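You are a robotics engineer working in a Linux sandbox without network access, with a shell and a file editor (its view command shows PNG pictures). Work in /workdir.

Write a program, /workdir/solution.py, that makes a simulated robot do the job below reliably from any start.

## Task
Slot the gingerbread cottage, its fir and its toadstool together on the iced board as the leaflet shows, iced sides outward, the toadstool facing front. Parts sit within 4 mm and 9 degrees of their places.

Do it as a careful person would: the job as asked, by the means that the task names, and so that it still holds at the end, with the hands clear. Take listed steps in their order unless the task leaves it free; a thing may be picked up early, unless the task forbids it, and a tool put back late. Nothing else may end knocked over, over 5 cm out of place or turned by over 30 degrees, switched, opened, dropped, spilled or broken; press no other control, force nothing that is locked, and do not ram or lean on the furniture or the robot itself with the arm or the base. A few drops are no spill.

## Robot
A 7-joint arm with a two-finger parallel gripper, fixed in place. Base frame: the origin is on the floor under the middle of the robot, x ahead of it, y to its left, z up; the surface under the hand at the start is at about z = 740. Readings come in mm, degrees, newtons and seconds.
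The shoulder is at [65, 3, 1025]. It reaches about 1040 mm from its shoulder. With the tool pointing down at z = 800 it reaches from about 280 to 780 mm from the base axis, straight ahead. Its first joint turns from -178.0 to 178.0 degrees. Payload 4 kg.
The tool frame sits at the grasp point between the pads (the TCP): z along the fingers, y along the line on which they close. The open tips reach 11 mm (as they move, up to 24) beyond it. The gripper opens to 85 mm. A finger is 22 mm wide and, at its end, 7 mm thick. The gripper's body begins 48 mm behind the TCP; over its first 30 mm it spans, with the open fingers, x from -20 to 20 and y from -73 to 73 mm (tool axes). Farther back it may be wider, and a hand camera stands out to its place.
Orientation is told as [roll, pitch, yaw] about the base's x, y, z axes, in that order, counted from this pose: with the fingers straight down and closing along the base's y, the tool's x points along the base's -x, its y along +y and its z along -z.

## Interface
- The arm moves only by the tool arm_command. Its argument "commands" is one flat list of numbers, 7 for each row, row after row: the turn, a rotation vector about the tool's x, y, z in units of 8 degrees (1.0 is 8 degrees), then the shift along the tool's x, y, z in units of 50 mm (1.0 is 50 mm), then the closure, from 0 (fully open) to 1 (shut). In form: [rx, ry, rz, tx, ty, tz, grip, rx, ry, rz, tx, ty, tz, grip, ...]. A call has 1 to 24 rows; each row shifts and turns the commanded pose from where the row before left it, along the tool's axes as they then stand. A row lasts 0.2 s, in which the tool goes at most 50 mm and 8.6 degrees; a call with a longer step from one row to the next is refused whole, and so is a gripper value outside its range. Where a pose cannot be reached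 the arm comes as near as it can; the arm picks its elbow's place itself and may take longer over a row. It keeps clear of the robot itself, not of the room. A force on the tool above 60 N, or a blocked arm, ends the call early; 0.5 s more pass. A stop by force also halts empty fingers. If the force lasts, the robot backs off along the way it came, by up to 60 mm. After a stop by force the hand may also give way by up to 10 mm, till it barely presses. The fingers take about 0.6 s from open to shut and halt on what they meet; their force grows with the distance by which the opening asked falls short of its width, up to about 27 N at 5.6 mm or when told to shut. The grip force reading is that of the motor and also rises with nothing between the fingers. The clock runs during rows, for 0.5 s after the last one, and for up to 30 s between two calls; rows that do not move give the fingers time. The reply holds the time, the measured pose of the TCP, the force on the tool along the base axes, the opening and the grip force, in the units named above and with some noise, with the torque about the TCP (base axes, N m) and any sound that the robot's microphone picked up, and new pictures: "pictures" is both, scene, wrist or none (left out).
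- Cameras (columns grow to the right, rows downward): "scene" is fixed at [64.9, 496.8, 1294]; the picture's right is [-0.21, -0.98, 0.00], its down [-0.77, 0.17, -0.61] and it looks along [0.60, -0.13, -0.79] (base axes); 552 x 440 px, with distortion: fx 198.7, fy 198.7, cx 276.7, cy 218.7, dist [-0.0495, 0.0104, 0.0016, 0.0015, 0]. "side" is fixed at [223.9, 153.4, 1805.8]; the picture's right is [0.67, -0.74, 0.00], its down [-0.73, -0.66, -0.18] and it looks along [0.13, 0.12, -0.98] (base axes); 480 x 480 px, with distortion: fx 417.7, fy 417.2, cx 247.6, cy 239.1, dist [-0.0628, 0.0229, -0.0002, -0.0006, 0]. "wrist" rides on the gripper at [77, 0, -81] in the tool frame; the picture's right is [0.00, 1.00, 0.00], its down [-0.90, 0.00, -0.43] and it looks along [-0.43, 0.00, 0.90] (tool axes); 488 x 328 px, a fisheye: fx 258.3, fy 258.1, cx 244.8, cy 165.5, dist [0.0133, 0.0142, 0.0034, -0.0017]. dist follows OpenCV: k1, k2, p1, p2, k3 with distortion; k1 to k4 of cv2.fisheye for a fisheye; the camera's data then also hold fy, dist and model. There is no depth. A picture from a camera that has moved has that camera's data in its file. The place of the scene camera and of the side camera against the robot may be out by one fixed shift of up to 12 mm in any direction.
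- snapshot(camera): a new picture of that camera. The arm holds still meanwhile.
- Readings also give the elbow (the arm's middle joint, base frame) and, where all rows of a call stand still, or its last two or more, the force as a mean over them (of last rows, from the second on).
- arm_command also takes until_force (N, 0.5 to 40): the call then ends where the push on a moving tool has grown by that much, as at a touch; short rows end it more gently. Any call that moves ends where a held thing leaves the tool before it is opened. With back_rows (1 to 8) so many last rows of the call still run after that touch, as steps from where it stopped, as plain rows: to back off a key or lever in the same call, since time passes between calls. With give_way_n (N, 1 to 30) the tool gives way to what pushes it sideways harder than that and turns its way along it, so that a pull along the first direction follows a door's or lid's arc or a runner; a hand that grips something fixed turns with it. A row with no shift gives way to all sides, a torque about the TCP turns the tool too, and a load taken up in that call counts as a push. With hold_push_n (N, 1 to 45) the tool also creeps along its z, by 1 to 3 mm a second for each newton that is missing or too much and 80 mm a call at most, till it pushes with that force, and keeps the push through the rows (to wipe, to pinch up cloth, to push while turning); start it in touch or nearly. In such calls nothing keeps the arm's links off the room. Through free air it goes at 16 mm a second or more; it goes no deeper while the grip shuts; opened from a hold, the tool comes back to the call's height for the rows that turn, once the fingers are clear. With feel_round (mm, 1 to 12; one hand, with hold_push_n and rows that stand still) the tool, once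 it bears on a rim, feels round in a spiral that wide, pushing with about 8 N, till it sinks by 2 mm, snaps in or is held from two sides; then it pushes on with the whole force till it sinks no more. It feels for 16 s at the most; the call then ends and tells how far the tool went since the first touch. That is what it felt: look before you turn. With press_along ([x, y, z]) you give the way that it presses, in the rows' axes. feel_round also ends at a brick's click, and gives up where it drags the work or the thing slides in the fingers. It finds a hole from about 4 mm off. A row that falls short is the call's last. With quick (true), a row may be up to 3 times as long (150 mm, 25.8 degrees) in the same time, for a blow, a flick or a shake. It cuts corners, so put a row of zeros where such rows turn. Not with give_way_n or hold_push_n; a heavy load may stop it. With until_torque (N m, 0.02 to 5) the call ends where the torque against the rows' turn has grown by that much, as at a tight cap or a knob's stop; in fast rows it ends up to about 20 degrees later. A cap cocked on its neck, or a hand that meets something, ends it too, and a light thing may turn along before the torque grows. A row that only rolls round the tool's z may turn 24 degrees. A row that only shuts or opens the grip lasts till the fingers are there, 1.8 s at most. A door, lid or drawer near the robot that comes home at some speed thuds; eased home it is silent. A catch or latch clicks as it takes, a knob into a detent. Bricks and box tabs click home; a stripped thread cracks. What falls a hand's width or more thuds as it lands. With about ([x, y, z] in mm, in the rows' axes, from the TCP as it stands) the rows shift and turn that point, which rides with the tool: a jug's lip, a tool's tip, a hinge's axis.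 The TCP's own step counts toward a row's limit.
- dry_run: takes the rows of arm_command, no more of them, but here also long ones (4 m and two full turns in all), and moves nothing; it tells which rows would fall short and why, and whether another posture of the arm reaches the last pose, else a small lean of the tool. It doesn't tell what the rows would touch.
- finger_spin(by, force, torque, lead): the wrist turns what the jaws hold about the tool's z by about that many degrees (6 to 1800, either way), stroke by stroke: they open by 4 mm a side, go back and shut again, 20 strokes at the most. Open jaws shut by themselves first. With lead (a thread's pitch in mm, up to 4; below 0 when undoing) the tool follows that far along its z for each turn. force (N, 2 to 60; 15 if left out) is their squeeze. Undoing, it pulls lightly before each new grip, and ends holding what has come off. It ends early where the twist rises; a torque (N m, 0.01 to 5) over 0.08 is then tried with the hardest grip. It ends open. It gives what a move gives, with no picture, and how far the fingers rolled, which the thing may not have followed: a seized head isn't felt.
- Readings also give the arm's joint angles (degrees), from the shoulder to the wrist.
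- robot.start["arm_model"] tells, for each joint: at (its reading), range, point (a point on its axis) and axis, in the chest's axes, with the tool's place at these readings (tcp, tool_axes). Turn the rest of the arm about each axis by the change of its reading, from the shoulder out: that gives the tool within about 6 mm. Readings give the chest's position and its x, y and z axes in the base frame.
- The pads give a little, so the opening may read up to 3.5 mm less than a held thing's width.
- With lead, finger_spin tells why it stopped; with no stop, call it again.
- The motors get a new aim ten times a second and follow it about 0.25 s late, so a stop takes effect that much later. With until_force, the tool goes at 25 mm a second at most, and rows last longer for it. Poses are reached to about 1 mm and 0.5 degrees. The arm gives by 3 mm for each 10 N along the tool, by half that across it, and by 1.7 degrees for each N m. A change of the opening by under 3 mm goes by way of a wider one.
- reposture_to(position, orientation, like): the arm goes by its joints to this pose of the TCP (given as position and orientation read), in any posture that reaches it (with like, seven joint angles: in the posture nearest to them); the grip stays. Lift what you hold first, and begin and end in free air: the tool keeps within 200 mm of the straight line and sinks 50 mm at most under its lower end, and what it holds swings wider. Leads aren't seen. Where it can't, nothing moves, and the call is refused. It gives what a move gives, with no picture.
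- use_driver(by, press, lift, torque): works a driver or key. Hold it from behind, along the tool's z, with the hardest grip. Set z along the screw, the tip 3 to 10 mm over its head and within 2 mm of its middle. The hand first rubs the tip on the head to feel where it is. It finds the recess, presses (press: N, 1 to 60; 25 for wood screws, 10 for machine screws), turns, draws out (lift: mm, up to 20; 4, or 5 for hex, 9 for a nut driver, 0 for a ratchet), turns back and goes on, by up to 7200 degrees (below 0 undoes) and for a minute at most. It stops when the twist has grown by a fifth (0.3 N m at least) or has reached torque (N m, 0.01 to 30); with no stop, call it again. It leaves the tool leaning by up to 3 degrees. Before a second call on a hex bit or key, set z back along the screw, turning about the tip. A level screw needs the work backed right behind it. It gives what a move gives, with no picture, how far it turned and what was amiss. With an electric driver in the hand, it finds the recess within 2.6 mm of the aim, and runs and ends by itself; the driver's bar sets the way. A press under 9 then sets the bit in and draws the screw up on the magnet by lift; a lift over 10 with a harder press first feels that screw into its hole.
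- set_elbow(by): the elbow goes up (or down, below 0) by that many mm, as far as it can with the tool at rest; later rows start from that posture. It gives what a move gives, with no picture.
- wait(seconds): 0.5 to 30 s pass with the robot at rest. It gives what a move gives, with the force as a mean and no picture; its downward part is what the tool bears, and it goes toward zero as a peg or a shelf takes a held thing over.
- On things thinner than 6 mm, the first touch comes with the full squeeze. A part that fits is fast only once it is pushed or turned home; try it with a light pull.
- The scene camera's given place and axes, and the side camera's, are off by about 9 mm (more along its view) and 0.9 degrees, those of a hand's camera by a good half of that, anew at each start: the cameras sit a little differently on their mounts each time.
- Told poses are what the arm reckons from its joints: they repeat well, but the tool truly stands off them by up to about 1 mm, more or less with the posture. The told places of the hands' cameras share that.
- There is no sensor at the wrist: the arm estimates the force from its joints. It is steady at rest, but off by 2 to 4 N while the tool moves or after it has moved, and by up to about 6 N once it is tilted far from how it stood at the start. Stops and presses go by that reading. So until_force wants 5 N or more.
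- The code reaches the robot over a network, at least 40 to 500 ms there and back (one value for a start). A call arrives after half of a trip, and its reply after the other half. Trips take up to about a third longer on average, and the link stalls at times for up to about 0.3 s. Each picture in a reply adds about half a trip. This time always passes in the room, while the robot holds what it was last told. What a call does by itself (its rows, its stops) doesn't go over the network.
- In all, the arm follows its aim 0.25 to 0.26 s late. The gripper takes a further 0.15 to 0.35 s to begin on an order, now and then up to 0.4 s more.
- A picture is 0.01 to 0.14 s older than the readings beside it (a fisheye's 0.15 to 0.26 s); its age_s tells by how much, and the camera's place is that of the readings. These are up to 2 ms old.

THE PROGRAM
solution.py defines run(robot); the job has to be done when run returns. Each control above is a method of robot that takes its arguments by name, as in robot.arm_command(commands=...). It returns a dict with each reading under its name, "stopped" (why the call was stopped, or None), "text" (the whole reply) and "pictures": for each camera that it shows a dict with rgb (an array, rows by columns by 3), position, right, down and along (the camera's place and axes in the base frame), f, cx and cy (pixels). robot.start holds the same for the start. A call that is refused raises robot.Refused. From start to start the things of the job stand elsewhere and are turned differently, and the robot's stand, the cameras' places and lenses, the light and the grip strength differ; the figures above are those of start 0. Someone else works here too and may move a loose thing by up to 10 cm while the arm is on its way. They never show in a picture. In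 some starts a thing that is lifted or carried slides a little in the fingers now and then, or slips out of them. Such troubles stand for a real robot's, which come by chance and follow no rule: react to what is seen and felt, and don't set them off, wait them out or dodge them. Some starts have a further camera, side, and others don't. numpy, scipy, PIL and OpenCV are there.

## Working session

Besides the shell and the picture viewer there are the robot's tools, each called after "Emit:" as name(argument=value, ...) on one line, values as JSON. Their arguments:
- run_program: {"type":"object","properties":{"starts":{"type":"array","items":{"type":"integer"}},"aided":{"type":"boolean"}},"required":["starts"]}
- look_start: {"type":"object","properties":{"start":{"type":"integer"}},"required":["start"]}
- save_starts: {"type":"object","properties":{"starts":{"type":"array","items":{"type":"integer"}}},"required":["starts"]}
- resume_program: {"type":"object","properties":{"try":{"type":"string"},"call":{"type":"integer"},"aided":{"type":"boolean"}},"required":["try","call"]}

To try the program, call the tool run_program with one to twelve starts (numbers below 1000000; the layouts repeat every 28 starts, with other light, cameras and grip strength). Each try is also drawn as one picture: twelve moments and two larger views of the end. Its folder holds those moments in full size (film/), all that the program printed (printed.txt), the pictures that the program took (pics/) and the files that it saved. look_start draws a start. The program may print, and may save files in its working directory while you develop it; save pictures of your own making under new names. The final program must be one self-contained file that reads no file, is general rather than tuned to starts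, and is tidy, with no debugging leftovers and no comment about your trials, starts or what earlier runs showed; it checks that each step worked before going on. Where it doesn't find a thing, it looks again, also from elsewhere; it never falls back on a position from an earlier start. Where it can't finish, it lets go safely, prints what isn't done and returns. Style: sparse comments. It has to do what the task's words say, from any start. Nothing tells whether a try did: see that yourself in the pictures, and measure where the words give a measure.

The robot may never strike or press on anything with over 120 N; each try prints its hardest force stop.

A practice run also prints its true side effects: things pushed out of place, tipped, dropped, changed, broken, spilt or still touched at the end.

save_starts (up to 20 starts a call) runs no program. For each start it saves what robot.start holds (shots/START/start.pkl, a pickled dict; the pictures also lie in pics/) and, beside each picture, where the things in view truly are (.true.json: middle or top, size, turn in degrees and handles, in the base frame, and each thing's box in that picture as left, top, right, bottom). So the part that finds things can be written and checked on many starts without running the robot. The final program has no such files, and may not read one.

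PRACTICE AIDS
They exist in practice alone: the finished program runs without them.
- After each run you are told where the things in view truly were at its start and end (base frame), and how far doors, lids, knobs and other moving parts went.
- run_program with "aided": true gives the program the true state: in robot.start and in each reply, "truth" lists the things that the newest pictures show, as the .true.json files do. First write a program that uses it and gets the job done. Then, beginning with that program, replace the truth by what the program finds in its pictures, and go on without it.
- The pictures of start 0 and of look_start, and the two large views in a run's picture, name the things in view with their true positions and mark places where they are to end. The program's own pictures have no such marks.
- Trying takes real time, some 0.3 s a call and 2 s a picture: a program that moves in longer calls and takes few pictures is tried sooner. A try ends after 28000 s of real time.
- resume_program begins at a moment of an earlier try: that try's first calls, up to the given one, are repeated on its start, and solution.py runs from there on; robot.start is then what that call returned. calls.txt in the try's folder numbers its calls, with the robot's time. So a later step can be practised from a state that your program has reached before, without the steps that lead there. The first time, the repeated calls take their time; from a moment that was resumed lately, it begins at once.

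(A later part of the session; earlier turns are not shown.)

```bash
cd /workdir; cat src/p5_find.py src/p6_scene.py
```

```text
# ---------------------------------------------------------------- finding by colour

# Logarithms of red over green and of green over blue, counted from the table's.
TINTS = {"table": (0.0, 0.0), "white": (0.09, -0.08), "floor": (0.21, 0.02), "wood": (0.21, 0.15),
         "baked": (0.42, 0.23), "red": (0.78, -0.02), "green": (-0.12, 0.34)}
WARM = ("wood", "baked", "red", "green")
GROUND = ("table", "white")
CELL = 3.0


def tint(rgb):
    level = np.log(cv2.GaussianBlur(rgb.astype(np.float32), (0, 0), 0.8) + 4)
    return level[..., :2] - level[..., 1:]


def table_tint(views):
    tints = np.vstack([tint(view.rgb)[view.clear > 0][::7] for view in views])
    green = tints[:, 1] - tints[:, 0]
    mode = np.median(tints[green > np.percentile(green, 88)], 0)
    for _ in range(8):
        mode = tints[norm(tints - mode, axis=1) < 0.05].mean(0)
    return mode


def colour_mask(view, colours):
    if view.labels is None:
        view.labels = norm((tint(view.rgb) - view.cast)[:, :, None] - list(TINTS.values()), axis=3).argmin(2)
    return np.isin(list(TINTS), colours).astype(np.float32)[view.labels]


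def colour_votes(views, points, colours, others=()):
    """In how many views each point has one of the colours, and in how many it shows."""
    votes, seen = np.zeros((2, *points.shape[:-1]), np.float32)
    for view in views:
        pixels = view.project(points)
        shown = view.shows(pixels)
        for other in others:
            shown &= ~other.hides(points, view.pose[:3, 3])
        votes += shown * sample(colour_mask(view, colours), pixels)
        seen += shown
    return votes, seen


def grid(span, z, cell=CELL):
    ticks = cell * np.arange(-int(span / cell), int(span / cell) + 1)
    return np.dstack([*np.meshgrid(ticks, ticks), np.full((len(ticks),) * 2, z)])


def section(things, z, inner, outer):
    """The points at this height that lie between two distances from the things."""
    points = grid(260, z, CELL / 2).reshape(-1, 3)
    distance = np.min([thing.distance(points) for thing in things], 0)
    return points[(inner < distance) & (distance < outer)]


def search(views, layers, centre, span, count=6):
    """The level poses round the centre at which layers of points (points, colours, weight) match best."""
    layers = [(points, colours, weight / sum(layer[2] for layer in layers)) for points, colours, weight in layers]
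    maps = []
    for points, colours, _ in layers:
        votes, seen = colour_votes(views, grid(span + 140, points[0, 2]) + [*centre[:2], 0], colours)
        maps.append((votes + 0.04) / (seen + 0.1))
    scores = []
    for yaw in range(0, 360, 5):
        score = 0
        for (points, _, weight), colour_map in zip(layers, maps):
            cells = np.round(apply(frame(yaw=yaw), points)[:, :2] / CELL).astype(int)
            half = abs(cells).max()
            kernel = np.zeros((2 * half + 1,) * 2, np.float32)
            np.add.at(kernel, tuple(cells.T[::-1] + half), weight / len(cells))
            score = score + cv2.filter2D(colour_map, -1, kernel, borderType=cv2.BORDER_CONSTANT)
        scores.append(score)
    places = grid(span + 140, 0)
    best, yaws, found = np.max(scores, 0) * (norm(places, axis=2) < span), 5 * np.argmax(scores, 0), []
    for _ in range(count):
        index = np.unravel_index(best.argmax(), best.shape)
        found.append((best[index], frame(*places[index][:2] + centre[:2], yaw=yaws[index])))
        best[norm(places - places[index], axis=2) < 30] = 0
    return found


def signature(things):
    """The layers of colour by which a thing, with what stands on it, is known from above."""
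    shape, z = things[0].shape, things[0].middle[2]
    if shape is LEAFLET:
        return [(section(things, TABLE + 15, -9, 3), "white", 1), (section(things, TABLE + 70, -9, 3), "white", 0.5),
                (np.array([(x, -12, TABLE) for x in range(-210, 211, 3)]), "table", 1),
                (np.array([(x, y, TABLE + 20) for x in (-222, 222) for y in range(26)]), "table", 1)]
    top = UP * (0.3 if shape is WAFER else 1) * (things[0].points[:, 2].max() - z)
    inside = section(things[:1], z, -99, -1.5) + top
    ring = section(things[:1], z, *((5, 15) if shape is BOARD else (3, 9))) + top
    layers = [(inside, {BOARD: "white", WAFER: "wood"}.get(shape, WARM), 1),
              (ring, "table" if shape is BOARD else GROUND, 1)]
    if shape is ROOF:
        layers.append((grid(4, z + 13, 1).reshape(-1, 3), "red", 0.5))
    if shape is SHORT_RACK:
        layers.append((inside, ("wood", "green"), 0.5))
    if len(things) > 1:
        layers.append((section(things[1:], z + 45, -99, 0), ("baked", "red", "green"), len(things) / 4))
    return [layer for layer in layers if len(layer[0])]


class Stray:
    """Matches a part, lying in any way, to the biscuit colours that the other things do not account for."""

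    def __init__(self, shape, views, others):
        self.shape, self.views, self.others, self.maps = shape, views, others, []
        self.random = np.random.default_rng(0)
        for view in views:
            stray = colour_mask(view, WARM)
            for thing in others:
                if thing.shape is not BOARD:
                    cv2.fillConvexPoly(stray, cv2.convexHull(np.round(view.project(thing.points)).astype(np.int32)), 0)
            self.maps.append(cv2.GaussianBlur((stray - colour_mask(view, GROUND)) * view.clear, (0, 0), 1.2))
        centred = [Thing(shape, frame(*-shape.middle))]
        self.probes = np.vstack([self.random.choice(section(centred, 0, *band), count)
                                 for band, count in (((-99, -1), 20), ((-6, -1), 40), ((3, 8), 60))])

    def merit(self, turns, middles):
        points = self.probes @ turns.as_matrix().swapaxes(-1, -2) + middles[..., None, :]
        values = sum(sample(stray, view.project(points)) for view, stray in zip(self.views, self.maps))
        sunk = np.maximum(TABLE - points[..., :60, 2].min(-1), 0)
        return (values[..., :60].mean(-1) - 0.6 * values[..., 60:].mean(-1)) / (1.6 * len(self.views)) - sunk / 30

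    def guesses(self, centre, span, kept=48, brood=16):
        places = np.vstack([grid(span, TABLE + z, 5).reshape(-1, 3) for z in range(4, 125, 8)]) + [*centre[:2], 0]
        votes = np.mean([sample(stray, view.project(places)) for view, stray in zip(self.views, self.maps)], 0)
        odds = np.exp(8.0 * votes.astype(float))
        middles = self.random.choice(places, 6000, p=odds / odds.sum())
        turns = Rotation.from_euler("xyz", self.random.normal(0, [30, 30, 360], (6000, 3)), degrees=True)
        best = np.argsort(-self.merit(turns, middles))[:kept]
        for jitter in np.geomspace(8, 0.7, 22):
            parents = np.repeat(best, brood)
            steps = self.random.normal(0, jitter, (kept * brood, 6)) * (np.arange(kept * brood) % brood > 0)[:, None]
            middles = middles[parents] + steps[:, :3]
            turns = Rotation.from_rotvec(1.3 * steps[:, 3:], degrees=True) * turns[parents]
            merit = self.merit(turns, middles)
            best = merit.reshape(kept, brood).argmax(1) + brood * np.arange(kept)
        return [from_twist(np.r_[middles[i], turns[i].as_rotvec(degrees=True)]) @ frame(*-self.shape.middle)
                for i in best[np.argsort(-merit[best])[:8]]]

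    def locate(self, centre, span, known=()):
        """A list with the best pose round the centre, empty if none is good."""
        best = 0, []
        for pose in [*known, *self.guesses(centre, span)]:
            part = Thing(self.shape, pose)
            for play in (7, 2):
                spread = [play, play, play, play * (self.shape is not WAFER), play, play]
                match = fit(part, self.views, self.others, spread, frame(*self.shape.middle))
            merit = self.merit(Rotation.from_matrix(part.pose[:3, :3]), part.middle)
            print('   find stray', part.middle, round(angle(part.pose[:3, 2 * (self.shape is not WAFER)], UP)), round(match, 2), round(merit, 2))  # DEV
            if match > 0.55 and match + merit > max(0.85, best[0]):
                best = match + merit, [part.pose]
        return best[1]


# ---------------------------------------------------------------- the scene

SURE = 0.62


@functools.lru_cache
def hand_spheres(opening):
    """Centres in the tool frame and radii of spheres that cover the fingers, the hand and its camera."""
    fingers = np.vstack([np.linspace(block[:, None], block, 7).reshape(-1, 3) for block in finger_blocks(opening)])
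    fingers = fingers[np.unique(np.round(fingers / 7), axis=0, return_index=True)[1]]
    fingers = np.vstack([fingers, *finger_blocks(opening)])
    body = [(82, 0, -92, 33), (50, 0, -120, 33), (55, 25, -160, 22), (55, -25, -160, 22)]
    body += [(0, 0, z, 48) for z in range(-130, -330, -30)]
    spheres = np.vstack([np.c_[fingers, np.zeros(len(fingers))], body])
    return spheres[:, :3], spheres[:, 3]


def level_fit(thing, views, others, shift, turn, lift=0.3, tilt=0.2, search=True):
    """Fits a thing that can shift along the table and turn about the vertical."""
    pivot = inv(thing.pose) @ frame(*thing.pose[:3, 3])
    return fit(thing, views, others, [shift, shift, lift, tilt, tilt, turn], pivot, search)


class Scene:
    """Knows where things are, keeps that up to date by looking, and moves the hand among them."""

    def __init__(self, arm):
        self.arm = arm
        self.mount, self.cast = np.zeros(6), np.zeros(2)
        self.things, self.overview = [], []
        self.board = self.held = self.grip = None

    def on(self, base):
        return [thing for thing in self.things if thing.base is base]

    def clearance(self, tool, opening, things=None):
        """The least gap between the hand, with what it holds, and the things."""
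        points, radii = hand_spheres(round(opening))
        if self.held:
            load = apply(inv(self.grip), self.held.shape.samples[0])
            points, radii = np.vstack([points, load]), np.r_[radii, np.zeros(len(load))]
        points = apply(tool, points)
        gap = min(40, (points[:, 2] - radii).min() - TABLE + 8)
        for thing in self.things if things is None else things:
            near = norm(points - thing.middle, axis=1) - radii < gap + norm(thing.shape.high - thing.shape.middle)
            if near.any() and thing is not self.held:
                margin = 15 if thing.shape is LEAFLET else 0
                gap = min(gap, (thing.distance(points[near]) - radii[near]).min() - margin)
        return gap

    def go(self, goal, tries=3):
        """Takes the lowest way to the goal that keeps clear of everything."""
        arm, goal = self.arm, self.arm.within_reach(goal)
        needed = min(20, *(self.clearance(pose, arm.opening) - 2 for pose in (arm.aim, goal)))
        best = -np.inf, None
        for height in (0, 160, 220, 280, 340, 400):
            route = arm.route(goal, TABLE + height)
            halves = [a @ from_twist(to_twist(inv(a) @ b) / 2) for a, b in zip([arm.aim] + route, route)]
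            gap = min(self.clearance(pose, arm.opening) for pose in route + halves)
            if gap > best[0] + 1:
                best = gap, route
            if gap >= needed:
                break
        if best[0] < needed: print('      tight route', best[0], needed)  # DEV
        if not arm.move(*best[1], goal, goal):
            if tries == 1:
                raise Trouble("the arm does not reach that far")
            self.go(goal, tries - 1)

    def look(self):
        picture = self.arm.robot.snapshot(camera="wrist")["pictures"]["wrist"]
        if self.held:
            self.held.pose = self.arm.pose @ inv(self.grip)
        _dev_look(self)  # DEV
        return View(picture, self.arm.pose, self.arm.width, self.mount, self.cast)

    def look_at(self, target, yaws, elevation, distance):
        """A view of the target, from as near to one of these sides as the arm comfortably gets."""
        options = []
        for yaw, aside, slope, farther in itertools.product(yaws, range(-180, 180, 15), range(45, 100, 8), (0, 40, 90)):
            tool = (frame(*target, yaw=yaw + aside) @ DOWN @ frame(pitch=slope - 90)
                    @ frame(z=-distance - farther) @ inv(CAMERA))
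            options.append(((aside / 40) ** 2 + ((slope - elevation) / 15) ** 2 + farther / 40, tool))
        best = np.inf, None
        for cost, tool in sorted(options, key=lambda option: option[0]):
            if cost < best[0]:
                near = self.arm.within_reach(tool)
                cost += self.arm.strain(near) + (norm(near - tool) / 40) ** 2
                cost += abs(self.arm.polar(near)[3] - self.arm.polar(self.arm.aim)[3]) / 400
            if cost < best[0]:
                cost += 3 * max(0, 30 - self.clearance(near, self.arm.opening))
            if cost < best[0]:
                best = cost, near
        self.go(best[1])
        return self.look()

    def look_round(self, target, distance=330, elevation=72):
        bearing = heading(target - self.arm.shoulder)
        return [self.look_at(target, [bearing + yaw], elevation, distance) for yaw in (80, 180, 280)]

    def sweep(self, shift=0):
        """Views of all of the table that is within reach."""
        arm, views = self.arm, []
        for radius, twist, bearings in ((560, 90, (90, 60, 30, 0, -30)), (380, -90, (-40, -5, 30, 65))):
            for bearing in bearings:
                self.go(arm.from_polar(bearing + shift, radius, TABLE + 350, -twist if shift else twist) @ frame(pitch=12))
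                views.append(self.look())
        return views

    def find(self, views, groups, centre, span, known):
        """The best match in the views for one of the groups of things, which are given round the origin."""
        best = 0, []
        for group in groups:
            shape = group[0].shape
            found = search(views, signature(group), centre, span)
            for (score, place), turn in itertools.product(found, (0, 180) if shape is BOARD or group[1:] else (0,)):
                things = [Thing(t.shape, place @ frame(yaw=turn) @ t.pose) for t in group]
                first, start = things[0], things[0].pose
                core = (first.points + first.middle) / 2
                if score < found[0][0] - 0.15 or any(np.mean(t.distance(core) < 0) > 0.3 for t in known):
                    continue
                near = sorted(views, key=lambda view: -view.shows(view.project(first.points)).mean()
                              / norm(first.middle - view.pose[:3, 3]))[:3]
                others = known + things
                if self.mount.any():
                    match = level_fit(first, near, others, 8, 5, *((7, 8) if shape is WAFER else (1, 0.5)))
                else:
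                    match = level_fit(first, near[:1], others, 20, 5, 18, 0.7)
                print('   find', shape.name, first.middle, round(score, 2), round(match, 2))  # DEV
                if score > 0.5 and (match > 0.45 or shape is LEAFLET) and score + match > best[0]:
                    best = score + match, [first.pose] + [first.pose @ inv(start) @ t.pose for t in things[1:]]
        return best[1]

    def discover(self, *groups):
        """Finds a thing anywhere on the table, if need be in a new sweep."""
        for shift in (0, 15, -15):
            if shift:
                self.overview = self.sweep(shift)
            poses = self.find(self.overview, groups, self.arm.from_polar(30, 380, 0, 0)[:3, 3], 720, self.things)
            if poses:
                self.things.append(Thing(groups[0][0].shape, poses[0]))
                return self.things[-1]
        raise Trouble(f"the {groups[0][0].shape.name} is nowhere to be seen")

    def survey(self):
        self.arm.straighten(TABLE + 350)
        self.overview = self.sweep()
        self.cast[:] = table_tint(self.overview)
        self.board = self.discover([Thing(BOARD, frame(z=TABLE + 16))])
        leaflet = [Thing(LEAFLET, frame(z=TABLE, roll=62))]
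        self.things += [Thing(LEAFLET, pose)
                        for pose in self.find(self.overview, [leaflet], self.board.middle, 400, self.things)]
        self.calibrate()
        racks = []
        for shape, fill in ((SHORT_RACK, ()), (LONG_RACK, RACK_SLOTS)):
            pose = frame(z=TABLE) @ UPRIGHT
            racks.append(self.discover([Thing(shape, pose)] + [Thing(WALL, pose @ slot) for slot in fill]))
        for shape in (ROOF, ROOF):
            self.discover(*lying(shape))
        for rack in racks:
            self.take_stock(rack)
        self.discover(*lying(WAFER))

    def calibrate(self):
        for attempt in range(3):
            middle = self.board.pose[:3, 3]
            bearing = heading(middle - self.arm.shoulder) + 180 + 10 * attempt
            views = [self.look_at(middle + apply(frame(yaw=bearing + yaw), [0, aside, 0]), [bearing + yaw], slope, distance)
                     for yaw, slope, distance, aside in ((-100, 61, 210, 70), (-50, 85, 280, -70), (0, 53, 260, 0),
                                                         (50, 85, 210, 70), (100, 61, 280, -70), (90, 69, 190, 0))]
            if calibrate(self.board, views, self.things, self.mount):
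                for view in self.overview:
                    view.mask_fingers()
                return
            self.mount[:] = 0
            self.find_again(self.board)
        raise Trouble("the pictures of the board do not agree")

    def take_stock(self, rack):
        """Finds which part stands in which slot of a rack, and which way its icing faces."""
        for attempt in range(3):
            along = heading(rack.pose[:3, 0]) + 15 * attempt
            views = [self.look_at(rack.middle + 30 * UP, [along + yaw, along - yaw], slope, 240)
                     for yaw, slope in ((40, 53), (90, 77), (140, 53))]
            trials = {}
            for slot, shape in itertools.product(range(4), set(RACKED[rack.shape]) - {None}):
                part = Thing(shape, rack.pose @ RACK_SLOTS[slot], rack)
                trials[slot, shape] = fit(part, views, [rack], [6, 0.5, 3, 3, 2, 0.3]), part
            order = max(itertools.permutations(RACKED[rack.shape]),
                        key=lambda shapes: sum(trials[key][0] for key in enumerate(shapes) if key[1]))
            parts = [trials[key][1] for key in enumerate(order) if key[1]]
            matches = [fit(part, views, parts + [rack], [3, 0.5, 2, 3, 1, 0.3]) for part in parts]
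            print('stock', {(k[0], k[1].name): round(v[0], 2) for k, v in trials.items()}, np.array(matches))  # DEV
            if min(matches) > SURE:
                self.things += parts
                level_fit(rack, views, parts, 3, 2)
                for part in parts:
                    self.face_icing(part, views)
                return
            self.find_again(rack)
        raise Trouble(f"the parts in the {rack.shape.name} cannot be made out")

    def face_icing(self, part, views):
        """Turns the part's frame so that its z points out of the side that shows icing."""
        face = grid(100, 3.6).reshape(-1, 3)
        face = face[part.shape.flat_distance(face) < -4]
        sides, iced = (part.pose, part.pose @ frame(pitch=180)), []
        for pose in sides:
            facing = [view for view in views if angle(pose[:3, 2], view.pose[:3, 3] - part.middle) < 76]
            plain, seen = colour_votes(facing, apply(pose, face), "baked", self.things)
            iced.append((seen.sum() - plain.sum() + 6) / (seen.sum() + 40))
        print('   icing', part.shape.name, np.array(iced), round(angle(sides[int(np.argmax(iced))][:3, 2], self.arm.shoulder - part.middle)))  # DEV
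        part.pose = sides[int(np.argmax(iced))]

    def find_again(self, thing, likely=()):
        """Looks for a thing that has left its place: near it, and then everywhere."""
        members = [thing] + self.on(thing)
        others = [t for t in self.things if t not in members]
        loose = thing.shape not in (BOARD, *RACKED)
        groups = lying(thing.shape) if loose else [[Thing(t.shape, frame(*-thing.middle[:2]) @ t.pose) for t in members]]
        centre = np.r_[thing.middle[:2], TABLE]
        for span in (160, 720):
            views = self.look_round(centre) if span < 200 else self.sweep()
            if loose and span < 200:
                poses = Stray(thing.shape, views, others).locate(centre, span, likely)
            else:
                poses = self.find(views, groups, centre, span, others)
            if poses:
                for member, pose in zip(members, poses):
                    member.pose = pose
                thing.base = None
                return
        raise Trouble(f"the {thing.shape.name} is nowhere to be seen")

    def free_spots(self, shape):
        """Level poses on the table with the most bare table round the shape."""
        area = section([Thing(shape, frame(z=TABLE))], TABLE, -99, 50)
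        found = search(self.overview, [(area, "table", 1)], self.arm.from_polar(30, 380, 0, 0)[:3, 3], 330, 20)
        print('   spots', [(round(float(s), 2), p[:2, 3].round()) for s, p in found[:6]])  # DEV
        return [spot for score, spot in found if score > found[0][0] - 0.03]

    def refit_base(self, base, views, shift=3.0, turn=1.5):
        """Corrects the pose of a rack or the board, and with it what stands in it. False if it is not there."""
        trial = Thing(base.shape, base.pose)
        match = level_fit(trial, views, [t for t in self.things if t is not base], shift, turn, 0.4, 0.15)
        print('      base', base.shape.name, round(match, 2), to_twist(inv(base.pose) @ trial.pose))  # DEV
        if match > SURE:
            for thing in self.on(base) + [base]:
                thing.pose = trial.pose @ inv(base.pose) @ thing.pose
        return match > SURE

    def refit(self, part, views, play=1.0):
        """Corrects the pose of a part. False if it is not there."""
        spread = {ROOF: [4, 4, 1, 1.5, 1.5, 4], WAFER: [5, 5, 3, 0, 4, 4]}.get(part.shape, [3, 1, 2, 4, 2, 1])
        if part.shape is WAFER and part.base:
            spread = [20, 0.5, 0.5, 0, 0.4, 0.4]
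        trial = Thing(part.shape, part.pose)
        match = fit(trial, views, [t for t in self.things if t is not part], play * np.array(spread))
        print('      refit', part.shape.name, len(views), round(match, 2), to_twist(inv(part.pose) @ trial.pose))  # DEV
        if match > SURE:
            part.pose = trial.pose
        return match > SURE

    def examine(self, part):
        """Measures the pose of a part from two sides, and follows it if it has moved. Returns the views."""
        for attempt in range(4):
            along = heading(part.pose[:3, 0]) + 10 * attempt
            views = [self.look_at(part.middle, [along + yaw, along + yaw + 180], 61, 190) for yaw in (55, -35)]
            if part.base is None:
                others = [thing for thing in self.things if thing is not part]
                for part.pose in Stray(part.shape, views, others).locate(part.middle, 30, [part.pose]):
                    return views
                self.find_again(part)
            elif not self.refit_base(part.base, views) and not self.refit(part, views):
                self.find_again(part.base)
            elif self.refit(part, views) or self.refit(part, views, 4):
                return views
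            else:
                self.find_again(part)
        raise Trouble(f"the {part.shape.name} cannot be made out")


def lying(shape):
    """The ways in which a loose part can lie on the table or on the board."""
    return [[Thing(shape, frame(z=level + shape.high[2]) @ frame(*-shape.middle))] for level in (TABLE, TABLE + 16)]
```

```bash
cd /workdir; cat src/p7_task.py
```

```text
# ---------------------------------------------------------------- building

# Places in the board's frame: the slots for the fir and the toadstool lie toward +x, the front is -y.
COTTAGE = frame(x=-45)
PLACES = {
    WALL: [COTTAGE @ frame(yaw=yaw) @ frame(y=-40, z=-10) @ UPRIGHT for yaw in (-90, 90)],
    GABLE: [COTTAGE @ frame(yaw=yaw) @ frame(y=-40) @ UPRIGHT for yaw in (0, 180)],
    ROOF: [COTTAGE @ frame(yaw=yaw) @ frame(33.2, 0, 75.7, pitch=40) for yaw in (0, 180)],
    WAFER: [COTTAGE @ frame(z=107, yaw=90)],
    SHORT_FIR: [frame(85, 35, -10) @ UPRIGHT],
    POINTED_FIR: [frame(85, 35, 0, yaw=90) @ UPRIGHT],
    TOADSTOOL: [frame(85, -50, -10) @ UPRIGHT],
}
# How far above its place a part meets the slot that takes it.
ENTRY = {WALL: 10, GABLE: 30, ROOF: 8, WAFER: 3, SHORT_FIR: 10, POINTED_FIR: 33, TOADSTOOL: 10}
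# Heights on a standing part at which the pads may take it, best first.
PINCH = {WALL: (59,), GABLE: (77, 84), SHORT_FIR: (49, 59), POINTED_FIR: (78,), TOADSTOOL: (42,)}
# From a standing part's place to a flat spot on the board beside it.
ASIDE = {WALL: frame(0, 10, -25), GABLE: frame(0, 0, 32), SHORT_FIR: frame(0, 10, 25),
         POINTED_FIR: frame(-48, 0, 22), TOADSTOOL: frame(0, 10, -25)}
WIDTH = {ROOF: 16.0, WAFER: 12.0}
# How far the hand strays from the robot on its way down.
SWING = 0.4


def half_turns(shape):
    """The turns that leave a part looking the same."""
    turn = frame(yaw=180) if shape in (ROOF, WAFER) else frame(pitch=180) if shape.colour == "fir" else None
    return [np.eye(4)] + ([] if turn is None else [turn])


def grips(shape):
    """Ways to hold a part: a cost, and the tool's pose in the part's frame."""
    for yaw, tilt in itertools.product(range(0, 360, 30 if shape is ROOF else 180), range(-40, 41, 10)):
        sine, cosine, aside = abs(np.sin(np.radians(tilt))), np.cos(np.radians(tilt)), 0
        if shape is ROOF:
            aside = np.clip(tilt / 3.5, -6, 6)
            spots = [(abs(tilt) / 10 + 2 * (yaw % 180 > 0), frame(*Panel.GUMDROP), (6.2 - (11 - abs(aside)) * sine) / cosine)]
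        elif shape is WAFER:
            spots = [(abs(x) / 10 + abs(tilt) + 3 * abs(roll), frame(x, roll=roll), 4.3 - 11 * sine - abs(roll) / 4)
                     for x in range(-30, 31, 15) for roll in (-6, 0, 6) if abs(tilt) <= 20]
        else:
            spots = [(rank, frame(y=y) @ inv(UPRIGHT), 11 - 11 * sine * (shape is POINTED_FIR))
                     for rank, y in enumerate(PINCH[shape]) if abs(tilt) <= 30]
        for cost, spot, bite in spots:
            yield (cost + (tilt / 15) ** 2, spot @ frame(yaw=yaw) @ DOWN @ frame(pitch=tilt)
                   @ frame(aside, 0, bite - fingertip(WIDTH.get(shape, 7))))


class Builder:
    def __init__(self, robot):
        self.arm = Arm(robot)
        self.scene = Scene(self.arm)
        self.placed = []
        self.origin = self.goal = None
        self.references = []
        self.pad_offset = 0.0

    def effort(self, tool, opening, things, rise):
        strain = max(self.arm.strain(pose) for pose in (tool, raised(tool, rise)))
        gap = self.scene.clearance(tool, opening, things)
        return strain + (angle(tool[:3, 2], -UP) / 20) ** 2 + max(0, 8 - gap) / 2 + 15 * max(0, 1 - gap)

    def plan(self, part, goal):
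        """The cost of the easiest grip, that grip, and how the part is turned for it.

        A part in a far slot has to lean toward the robot to be within reach.
        """
        shape, others = part.shape, [t for t in self.scene.things if t is not part]
        opening = WIDTH.get(shape, 7) + 13
        leans = (0, -2, 2, -4, 4, -5, 5, -6, 6, -7, 7, -7.5, 7.5) if shape in PINCH else (0,)
        best = np.inf, None, None
        for cost, grip in sorted(grips(shape), key=lambda option: option[0]):
            for lean, turn in itertools.product(leans, half_turns(shape)):
                total = cost + 3 * abs(lean)
                if total < best[0]:
                    total += self.effort(part.pose @ frame(roll=lean) @ grip, opening, others, 8)
                if total < best[0]:
                    total += self.effort(goal @ turn @ grip, opening, others, ENTRY[shape] + 12)
                if total < best[0]:
                    best = total, turn @ grip, frame(roll=lean) @ turn
        return best

    def squeeze(self, part, pose, grip):
        """Takes hold of the part at this pose. The fingers shut in one stroke and lightly, or it would break."""
        arm, scene = self.arm, self.scene
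        width, opening = WIDTH.get(part.shape, 7.0), arm.opening
        offset = to_twist(inv(pose) @ arm.pose @ inv(grip))
        for more in (0, 0, 0.05, 0.05, 0.1, 0.1, 0.15, 0.2):
            arm.set_opening(width - (2.2 if part.shape is ROOF else 0.6) - more)
            force = arm.state["grip_force"]
            arm.move(arm.aim)
            print('      squeeze', arm.opening, arm.width, force, arm.state['grip_force'])  # DEV
            if force + arm.state["grip_force"] > 3.3 and abs(arm.width - width) < 1.6:
                break
            arm.set_opening(opening)
        else:
            raise Trouble(f"the fingers got no hold of the {part.shape.name}")
        unguided = [1, 1, 0, 0, 0, 1] if part.shape in PINCH else [1, 0, 1, 0, 1, part.shape is ROOF]
        scene.held, scene.grip, part.base = part, from_twist(offset * unguided) @ grip, None
        self.references = [scene.look()]

    def pick(self, part, goal):
        """Takes the part up with a grip that suits the goal."""
        arm, scene = self.arm, self.scene
        views = scene.examine(part)
        cost, grip, turn = self.plan(part, goal)
        print('   plan', round(cost, 1), 'pick', self.arm.polar(part.pose @ turn @ grip).round(), 'put', self.arm.polar(goal @ grip).round())  # DEV
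        if cost > 300:
            raise Trouble(f"the fingers cannot get at the {part.shape.name}")
        above = frame(z=-45 if part.shape in PINCH else -30)
        arm.opening = WIDTH.get(part.shape, 7.0) + 13 + 1.5 * part.shape.high[1] * abs(turn[2, 1])
        scene.go(part.pose @ turn @ grip @ above)
        view = scene.look()
        if not (scene.refit(part, [view], 0.25) and scene.refit(part, views + [view], 0.4)):
            raise Trouble(f"the {part.shape.name} has moved")
        pose = part.pose @ turn
        tool = pose @ grip
        self.origin, self.goal = Thing(part.shape, pose, part.base), goal
        arm.settle(arm.within_reach(tool @ above), apply(inv(grip), part.shape.samples[0]), 0.6)
        if not arm.move(tool @ frame(z=-20), tool, tool, step=10, until_force=8):
            raise Trouble(f"the {part.shape.name} is out of reach")
        self.squeeze(part, pose, grip @ frame(y=-self.pad_offset))
        out = pose[:3, 1] if part.shape in PINCH else UP
        arm.move(frame(*14 * out) @ tool, step=4)
        arm.move(arm.within_reach(frame(*60 * out) @ tool), step=20)

    def has_slid(self, view, share):
        """Whether less than this share of the edges across a standing part lie as they did in the earlier looks."""
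        part, things, stayed = self.scene.held, self.scene.things, [0.0]
        if part.shape not in PINCH:
            return False
        now = Edges(part, view, things, 6)
        for reference in self.references:
            earlier = copy.copy(view)
            earlier.rgb = reference.rgb
            offsets, weights = Edges(part, earlier, things, 6).peaks(np.zeros(len(now.local)), 1.5)
            again, found = now.peaks(offsets, 1.0)
            weights = weights ** 2 * (abs(now.local[:, 2]) < 3) * (abs(offsets) < 2.5)
            stayed.append(weights @ ((abs(again - offsets) < 1.5) & (found > 0.15)) / (weights.sum() + 1e-6))
        self.references.append(view)
        print('      stayed', np.array(stayed[1:]), 'SLID' * int(max(stayed) < share))  # DEV
        return max(stayed) < share

    def gauge(self, view, along=0.3):
        """Measures how the held part sits in the fingers. A wall also shows where the middle between the pads is."""
        scene, part = self.scene, self.scene.held
        pads = scene.grip @ frame(z=14)
        spreads = ([[along, 0.4 * (part.shape is WALL), 0.2, 0, 0.1, 0]] if part.shape in PINCH
                   else [[4, 0.5, 1.5, 3, 5, 5], [8, 1, 6, 8, 18, 18]])
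        for spread in spreads:
            trial = Thing(part.shape, part.pose)
            match = fit(trial, [view], [t for t in scene.things if t is not part], spread, pads)
            print('      gauge', round(match, 2), to_twist(inv(part.pose @ pads) @ trial.pose @ pads), self.arm.width, self.arm.state['grip_force'])  # DEV
            if match > SURE:
                scene.grip, part.pose = inv(trial.pose) @ view.tool, trial.pose
                if part.shape is WALL:
                    self.pad_offset = inv(scene.grip)[1, 3]
                return

    def regrip(self, spot):
        """Stands the held part on the board, lets it settle between the loosened fingers and takes it anew."""
        arm, scene = self.arm, self.scene
        print('   REGRIP')  # DEV
        start, tool = arm.aim, raised(spot, 0.5) @ scene.grip
        arm.move(raised(tool, 20), step=20)
        arm.move(tool, tool, step=3)
        arm.set_opening(14)
        part, scene.held = scene.held, None
        part.pose = spot
        self.squeeze(part, spot, scene.grip)
        self.gauge(self.references[0], 10)
        arm.move(start, step=15)

    def hover(self, place):
        """Brings the held part near its place and measures it and the board. Returns the view."""
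        scene, shape = self.scene, self.scene.held.shape
        for _ in range(8):
            goal = scene.board.pose @ place
            beside = goal @ ASIDE.get(shape, np.eye(4))
            scene.go(raised(beside, ENTRY[shape] + 45 + goal[2, 3] - beside[2, 3]) @ scene.grip)
            view = scene.look()
            if not scene.refit_base(scene.board, [view]):
                scene.find_again(scene.board)
            elif self.has_slid(view, 0.4):
                self.regrip(scene.board.pose @ place @ ASIDE[shape])
            else:
                self.gauge(view)
                return view
        raise Trouble(f"the {shape.name} cannot be lined up with the board")

    def slot_in(self, seat, entry):
        """Eases a standing part down; False if it meets something, which bends the arm or shifts it in the light grip."""
        arm = self.arm
        free_force = arm.state["ft_force"][2]
        for height, step, limit in ((entry - 2.5, 1.3, 1.2), (entry - 6, 1.8, 1.9), (0.7, 3, 1.9)):
            pose = raised(seat, height)
            arm.move(pose, pose, pose, step=step)
            resistance = arm.pose[2, 3] - pose[2, 3] + 0.35 * (arm.state["ft_force"][2] - free_force)
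            print('      resistance %.1f' % resistance, to_twist(inv(pose @ frame(z=60)) @ arm.pose @ frame(z=60))[:3])  # DEV
            if resistance > limit or (height < entry - 4 and self.has_slid(self.scene.look(), 0.5)):
                return False
        return True

    def put(self, place):
        """Sets the held part into its place on the board and lets go."""
        arm, scene, part = self.arm, self.scene, self.scene.held
        entry, standing = ENTRY[part.shape], part.shape in PINCH
        foot = part.shape.samples[0][part.shape.samples[0][:, 1] < 1]
        for along, across in ((0, 0), (0, 0), (0, 0.4), (0, -0.4), (0.8, 0), (-0.8, 0), (0, 0.8), (0, -0.8)):
            view = self.hover(place)
            seat = scene.board.pose @ place @ scene.grip
            arm.move(arm.within_reach(raised(seat, entry + 45)), *[raised(seat, entry + 6)] * 3, step=12)
            self.references = [scene.look()]
            scene.refit_base(scene.board, [view, *self.references], 1.5, 0.7)
            nudge = frame(along, 0, across) if standing else frame(x=-0.8 * (part.shape is ROOF))
            inward = frame(*unit((arm.shoulder - seat[:3, 3])[:2]) * SWING)
            seat = inward @ scene.board.pose @ place @ nudge @ scene.grip
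            arm.settle(raised(seat, entry + 1.3), apply(inv(scene.grip), foot), 0.18 if standing else 0.5)
            if self.slot_in(seat, entry) if standing else arm.move(*[raised(seat, 0.5)] * 3, step=2):
                self.let_go()
                part.pose, part.base = scene.board.pose @ place, scene.board
                return
            print('   BLOCKED')  # DEV
            self.references = []
            arm.move(raised(seat, entry + 6), arm.within_reach(raised(seat, entry + 45)), step=12)
        raise Trouble(f"the {part.shape.name} does not go into its place")

    def set_down(self, pose, base=None):
        """Sets the held part down on the table or back into its rack."""
        arm, scene, part = self.arm, self.scene, self.scene.held
        tool = pose @ scene.grip
        scene.go(raised(tool, 50))
        arm.settle(arm.within_reach(raised(tool, 14)), apply(inv(scene.grip), part.shape.samples[0]), 0.4)
        arm.move(raised(tool, 0.5), raised(tool, 0.5), step=2)
        self.let_go()
        part.base = base

    def let_go(self):
        arm, scene = self.arm, self.scene
        part, scene.held = scene.held, None
        part.pose = arm.pose @ inv(scene.grip)
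        arm.set_opening(WIDTH.get(part.shape, 7) + 11)
        self.withdraw()

    def withdraw(self):
        self.arm.move(self.arm.within_reach(self.arm.aim @ frame(z=-50)), step=15)
        self.arm.opening = 85.0

    def recover(self):
        """Gets the hand empty and clear after something went wrong."""
        arm, scene, part = self.arm, self.scene, self.scene.held
        if part and arm.state["grip_force"] > 0.8:
            arm.move(arm.within_reach(raised(arm.aim, 40)), step=12)
            self.set_down(self.origin.pose, self.origin.base)
        elif part:
            self.let_go()
            scene.find_again(part, [self.origin.pose, self.goal])
        else:
            self.withdraw()

    def persist(self, step, *arguments):
        """Repeats a step till it works."""
        for _ in range(8):
            try:
                return step(*arguments)
            except Trouble as trouble:
                print('   TROUBLE', trouble)  # DEV
                reason = trouble
            for _ in range(3):
                with contextlib.suppress(Trouble):
                    self.recover()
                    break
        raise reason

    def move_aside(self, part):
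        """Takes a part that lies on the board to a free spot on the table."""
        scene = self.scene
        print('==', 'aside', 'call', _R.n)  # DEV
        goal = min((raised(spot, TABLE + part.shape.high[2]) for spot in scene.free_spots(part.shape)),
                   key=lambda goal: self.plan(part, goal)[0] + norm(goal[:3, 3] - part.middle) / 100)
        self.pick(part, goal)
        self.set_down(goal)
        scene.examine(part)

    def misfit(self, part, place):
        """How far a part is from a place, as a share of what is allowed."""
        goal = self.scene.board.pose @ place
        shift = norm(part.middle - apply(goal, part.shape.middle))
        if part.shape is WAFER:
            turn = min(angle(part.pose[:3, 0], side * goal[:3, 0]) for side in (-1, 1))
        else:
            turn = min(norm(to_twist(inv(goal @ half) @ part.pose)[3:]) for half in half_turns(part.shape))
        print('   RESULT', part.shape.name, np.array([shift, turn]), to_twist(inv(goal) @ part.pose))  # DEV
        return max(shift / 4, turn / 9)

    def fit_part(self, part, place):
        print('==', part.shape.name, 'call', _R.n)  # DEV
        self.pick(part, self.scene.board.pose @ place)
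        self.put(place)
        self.scene.examine(part)
        if self.misfit(part, place) > 0.75:
            raise Trouble(f"the {part.shape.name} does not sit in its place")
        self.placed.append(part)

    def inspect(self, jobs):
        """Looks the whole work over and takes the parts that have left their places off the list of those done."""
        scene = self.scene
        print('==', 'inspect', 'call', _R.n)  # DEV
        views = scene.look_round(scene.board.middle + 50 * UP, 280, 61)
        if not scene.refit_base(scene.board, views):
            scene.find_again(scene.board)
        for part, place in jobs:
            if not scene.refit(part, views, 0.5) or self.misfit(part, place) > 0.75:
                part.pose = scene.board.pose @ place
                scene.examine(part)
                if self.misfit(part, place) > 0.9 and part in self.placed:
                    self.placed.remove(part)

    def build(self):
        scene, jobs = self.scene, []
        scene.survey()
        for part in scene.things:
            if part.shape in WIDTH and BOARD.flat_distance(apply(inv(scene.board.pose), part.points)).min() < -3:
                self.persist(self.move_aside, part)
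        for shape, places in PLACES.items():
            parts = sorted((t for t in scene.things if t.shape is shape), key=lambda t: norm(t.middle[:2]))
            order = min(itertools.permutations(places), key=lambda order: sum(
                self.plan(part, scene.board.pose @ place)[0] for part, place in zip(parts, order)))
            for part, place in zip(parts, order):
                self.persist(self.fit_part, part, place)
                jobs.append((part, place))
        self.persist(self.inspect, jobs)
        for part, place in jobs:
            if part not in self.placed and part.shape in (ROOF, WAFER, POINTED_FIR, TOADSTOOL):
                self.persist(self.fit_part, part, place)

    def stand_back(self):
        """Leaves the hand empty and well above the work."""
        if self.scene.held:
            self.recover()
        self.arm.move(self.arm.within_reach(raised(self.arm.aim, max(0, TABLE + 300 - self.arm.aim[2, 3]))))


def run(robot):
    builder = Builder(robot)
    for step in (builder.build, builder.stand_back):
        try:
            step()
        except (Trouble, robot.Refused) as trouble:
            print(f"Stopped: {trouble}")
    missing = [shape.name for shape, places in PLACES.items()
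               for _ in places[sum(part.shape is shape for part in builder.placed):]]
    print(f"Not in place: {', '.join(missing)}." if missing else "All parts are in place.")
```

```bash
cd /workdir; cat dev/lib.py; cat dev/t_wafer2.py; cat dev/t_find3.py; cat dev/wrap.py; cat dev/ed.py; cat dev/sum.py; ls; ls tries 2>/dev/null | tail -30
```

```text
import glob,json,pickle,os,sys
for f in sorted(glob.glob('/workdir/src/p*.py')): exec(compile(open(f).read(),f,'exec'))
from PIL import Image
np.set_printoptions(suppress=True,precision=2,linewidth=200)
def load(d,mount=None):
    mount=np.zeros(6) if mount is None else mount
    P=json.load(open(d+'/pics.json')); F=sorted(glob.glob(d+'/pics/*_wrist.png'),key=lambda f:int(os.path.basename(f).split('_')[0]))[1:]
    V=[]; cast=np.zeros(2)
    for p,f in zip(P,F):
        j=json.load(open(f[:-3]+'json')); j['rgb']=np.array(Image.open(f).convert('RGB'))
        v=View(j,frame(*p['position'],*p['orientation'])@DOWN,p['width'],mount,cast); v.meta=p; V.append(v)
    cast[:]=table_tint(V[:8])
    return V,mount
NAMES={'iced cottage board':BOARD,'gingerbread wall':WALL,'gingerbread gable':GABLE,'gingerbread roof panel':ROOF,'wafer roll':WAFER,'toadstool biscuit':TOADSTOOL,'short fir biscuit':SHORT_FIR,'pointed fir biscuit':POINTED_FIR,'long biscuit rack':LONG_RACK,'short biscuit rack':SHORT_RACK,'cottage leaflet':LEAFLET}
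def from_truth(T):
    out=[]
    for t in T:
        s=NAMES.get(t['name']); x,y,z=t['centre']; a=t['yaw']
        if s is None: continue
        if s is BOARD: p=frame(x,y,756,yaw=a)
        elif s is ROOF: p=frame(x,y,743.5,yaw=a)
        elif s is WAFER: p=frame(x,y,z,yaw=a)
        elif s is LEAFLET: p=frame(x,y,740,yaw=a)@frame(y=-96,roll=62)
        elif s in (LONG_RACK,SHORT_RACK): p=frame(x,y,740,yaw=a+90)@UPRIGHT
        else: p=frame(x,y,750,yaw=a)@UPRIGHT
        out.append(Thing(s,p))
    return out
def draw(v,things,s=2,mask=True,crop=None,label=''):
    im=cv2.resize(v.rgb,None,fx=s,fy=s,interpolation=cv2.INTER_CUBIC)
    if mask:
        c,_=cv2.findContours(cv2.resize(v.clear,None,fx=s,fy=s,interpolation=cv2.INTER_NEAREST),cv2.RETR_LIST,cv2.CHAIN_APPROX_NONE); cv2.drawContours(im,c,-1,(255,0,255),1)
    for t in things:
        for p in Edges(t,v,things,2).pixels: cv2.circle(im,tuple(np.round((p+.5)*s-.5).astype(int).tolist()),1 if s>=2 else 0,(0,255,255) if t.shape is not BOARD else (0,0,255),-1)
    if crop: im=im[int(crop[1]*s):int(crop[3]*s),int(crop[0]*s):int(crop[2]*s)]
    im=np.ascontiguousarray(im[::-1,::-1]); cv2.putText(im,str(label),(3,12),0,.45,(255,255,0))
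    return im
def save(ims,c=3,f='/tmp/m.png'):
    h=max(i.shape[0] for i in ims);w=max(i.shape[1] for i in ims);c=min(c,len(ims))
    M=np.zeros((h*((len(ims)+c-1)//c),w*c,3),np.uint8)
    for k,i in enumerate(ims): M[k//c*h:k//c*h+i.shape[0],k%c*w:k%c*w+i.shape[1]]=i
    Image.fromarray(M).save(f)
SH={s.name:s for s in NAMES.values()}
def load2(d):
    d=glob.glob('/workdir/runs/'+d)[0] if not os.path.exists(d) else d
    L=json.load(open(d+'/looks.json')); V,m=load(d,np.array(L[-1]['mount']))
    for v,l in zip(V,L):
        v.things=[Thing(SH[n],np.array(p)) for n,p,h in l['things']]; v.held=next((t for t,x in zip(v.things,l['things']) if x[2]),None)
    return V
from lib import *
import re,io,contextlib
for d in sorted(glob.glob('../runs/026*'))+['../runs/022_start79','../runs/022_start69','../runs/020_start19']:
    t=open(d+'/out.txt').read(); V=load2(d)
    s=[s for s in re.split(r'(?m)^(?===)',t) if s.startswith('== wafer')][-1]
    k=[int(x) for x in re.findall(r'pic (\d+)',s)][-8:]
    W=lambda v:next(t for t in v.things if t.shape is WAFER); O=lambda v:[t for t in v.things if t.shape is not WAFER]
    w=W(V[k[2]]); f=io.StringIO()
    with contextlib.redirect_stdout(f): P=Stray(WAFER,[V[k[0]],V[k[1]]],O(V[k[0]])).locate(w.middle,30,[w.pose])
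    best=max((tuple(map(float,l.split()[-2:])) for l in f.getvalue().split('\n') if l),key=sum)
    a=Thing(WAFER,P[0]); m1=fit(a,[V[k[2]]],O(V[k[2]]),.25*np.array([5,5,3,0,4,4])); d1=to_twist(inv(P[0])@a.pose)[:3]
    m2=fit(a,[V[i] for i in k[:3]],O(V[k[2]]),.4*np.array([5,5,3,0,4,4]))
    out=[]
    for i in k[3:6]:
        v=V[i]; grip=inv(a.pose)@V[k[3]].tool; p0=v.tool@inv(grip); b=Thing(WAFER,p0); m=fit(b,[v],O(v),[5,.5,1,3,5,5],grip@frame(z=14)); out.append('%.2f %s'%(m,to_twist(inv(v.held.pose)@b.pose)[:3]))
    v=V[k[-1]]; b=Thing(WAFER,W(v).pose); m=fit(b,[V[k[-2]],v],O(v),[20,.5,.5,0,.4,.4])
    print(d[8:],best,'%.2f'%m1,d1,'%.2f'%m2,a.middle,'|',*out,'| %.2f'%m,to_twist(inv(W(v).pose)@b.pose)[:3])
from lib import *
import io,re,time
class FA:
    shoulder=np.array([65,3,1025.]); from_polar=Arm.from_polar
seen=set()
runs=sorted(sum((glob.glob('../runs/'+r+'*') for r in sys.argv[3:]),[]))[int(sys.argv[1])::int(sys.argv[2])]
for d in runs:
    V=load2(d); sc=Scene(FA()); sc.mount[:]=V[0].mount; sc.overview=V[:9]; sc.things=[t for t in V[16].things if t.shape in (BOARD,LEAFLET)]
    true=V[min(len(V)-1,23)].things
    if d.endswith('t94'): true=[t for t in V[30].things if t.shape is not LONG_RACK]+[Thing(LONG_RACK,frame(153,720,740)@UPRIGHT),Thing(WAFER,frame(441,129,746))]
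    pose=frame(z=TABLE)@UPRIGHT; out=[]; t0=time.time()
    for groups in ([[Thing(SHORT_RACK,pose)]],[[Thing(LONG_RACK,pose)]+[Thing(WALL,pose@s) for s in RACK_SLOTS]],lying(ROOF),lying(ROOF),lying(WAFER)):
        sh=groups[0][0].shape; f=io.StringIO()
        if sh is WAFER: sc.things+=[t for t in true if t.shape in PINCH]
        with contextlib.redirect_stdout(f): P=sc.find(sc.overview,groups,sc.arm.from_polar(30,380,0,0)[:3,3],720,sc.things)
        C=[(np.array(m[0].split(),float),float(m[1]),float(m[2])) for m in re.findall(r'\[(.*)\] (\S+) (\S+)',f.getvalue())]
        ok=lambda p:min([norm(t.middle[:2]-p[:2]) for t in true if t.shape is sh])<5
        good=max([(c[1]+c[2],c[1],c[2],i) for i,c in enumerate(C) if ok(c[0])],default=(0,0,0,-1)); bad=max([(c[1]+c[2],c[1],c[2]) for c in C if not ok(c[0])],default=(0,0,0))
        if P: sc.things.append(Thing(sh,P[0]))
        out.append('%s%2.0f/%2.0f#%-2d %2.0f/%2.0f'%(' ' if P and ok(sc.things[-1].middle) else '!',100*good[1],99*good[2],good[3],100*bad[1],99*bad[2]))
    print('%-12s'%d[8:],' |'.join(out),round(time.time()-t0),flush=True)


# ---- development wrapper
import sys as _sys, json as _json, time as _time, traceback as _tb
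class _Robot:
    def __init__(s, r):
        s._r = r; s.start = r.start; s.Refused = r.Refused; s.n = 0; s.npic = 0; s.truth = {}; s.pics = []; s.last = r.start
        s.f = open('calls.log', 'w')
    def __getattr__(s, name):
        def call(**kw):
            s.n += 1
            r = getattr(s._r, name)(**kw)
            if 'position' in r: s.last = r
            extra = [l for l in r['text'].split('\n') if l.split(':')[0] not in ('time','position','orientation','ft_force','moment','gripper_width','grip_force','joint angles','elbow','chest position','chest axes','taken','mean force','every row is in reach','stops so far') and 'joints allow' not in l]
            if extra or r['stopped']: print('   !! call', s.n, name, extra, r['stopped'])
            print(s.n, name, len(kw.get('commands', [])) // 7, *[r.get(k) for k in ('time','position','orientation','ft_force','gripper_width','grip_force','joint angles') if k in r], extra or '', file=s.f, flush=True)
            if 'wrist' in r.get('pictures', {}):
                s.pics.append(dict(call=s.n, width=s.last['gripper_width'], position=s.last['position'], orientation=s.last['orientation'], truth=r.get('truth')))
            return r
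        return call
_LOOKS = []
def _dev_look(scene):
    _LOOKS.append(dict(mount=scene.mount.tolist(), things=[(t.shape.name, t.pose.tolist(), t is scene.held) for t in scene.things]))
    print('      [pic %d call %d]' % (len(_LOOKS) - 1, _R.n))
_run = run
def run(robot):
    global _R
    out = _sys.stdout; _sys.stdout = open('out.txt', 'w', buffering=1)
    np.set_printoptions(suppress=True, precision=2, linewidth=200)
    _R = _Robot(robot); t = _time.process_time()
    try: _run(_R)
    except Exception: print(_tb.format_exc()); print('EXC', file=out)
    print('cpu', round(_time.process_time() - t), 'pics', len(_R.pics))
    _json.dump(_LOOKS, open('looks.json', 'w'))
    _json.dump(_R.pics, open('pics.json', 'w')); _sys.stdout = out
def sub(f,a,b):
    s=open(f).read(); assert s.count(a)==1,(f,a,s.count(a)); open(f,'w').write(s.replace(a,b))
def between(f,a,b,new):
    s=open(f).read(); i=s.index(a); j=s.index(b,i) if b else len(s); open(f,'w').write(s[:i]+new+s[j:])
G,A,S,V,F,C,T=['/workdir/src/'+n+'.py' for n in 'p1_geom p2_arm p3_shapes p4_view p5_find p6_scene p7_task'.split()]
import sys,re,glob
for d in sorted(glob.glob('/workdir/runs/'+sys.argv[1]+'*'),key=lambda d:(d.split('_')[0],int(d.split('start')[-1]))):
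    t=open(d+'/out.txt').read(); o=[]; 
    for k,s in enumerate(re.split(r'(?m)^(?===)',t)):
        name=s.split('call')[0][3:].strip().replace(' panel','').replace(' roll','').replace('pointed fir','pfir').replace('short fir','sfir').replace('toadstool','toad') if k else 'S'
        f=''
        for l in s.split('\n'):
            if 'BLOCKED' in l: f+='B'
            elif 'REGRIP' in l: f+='R'
            elif 'TROUBLE' in l: f+='<'+l.split('TROUBLE')[1].strip()[-45:].replace('; the commanded pose is now the measured one','')+'>' if 'left the' not in l else '<LOST>'
            elif 'heard' in l: f+='('+re.search(r'heard: ([^\']*)',l)[1]+')'
            elif 'tight route' in l: f+='t'
            elif 'Stopped' in l or 'Not in place' in l: f+=' '+l
            elif 'RESULT' in l: f+='='+re.search(r'\[ *([\d.]+)',l)[1][:3]
        o.append(f'{k}{name}{f}')
    print(d.split('/')[-1],*o,'EXC '+t.strip().split('\n')[-2] if 'Traceback' in t else '',t.strip().split('\n')[-1])
build.sh
dev
pics
runs
shots
solution.py
src
start0
survey.py
survey2.py
```

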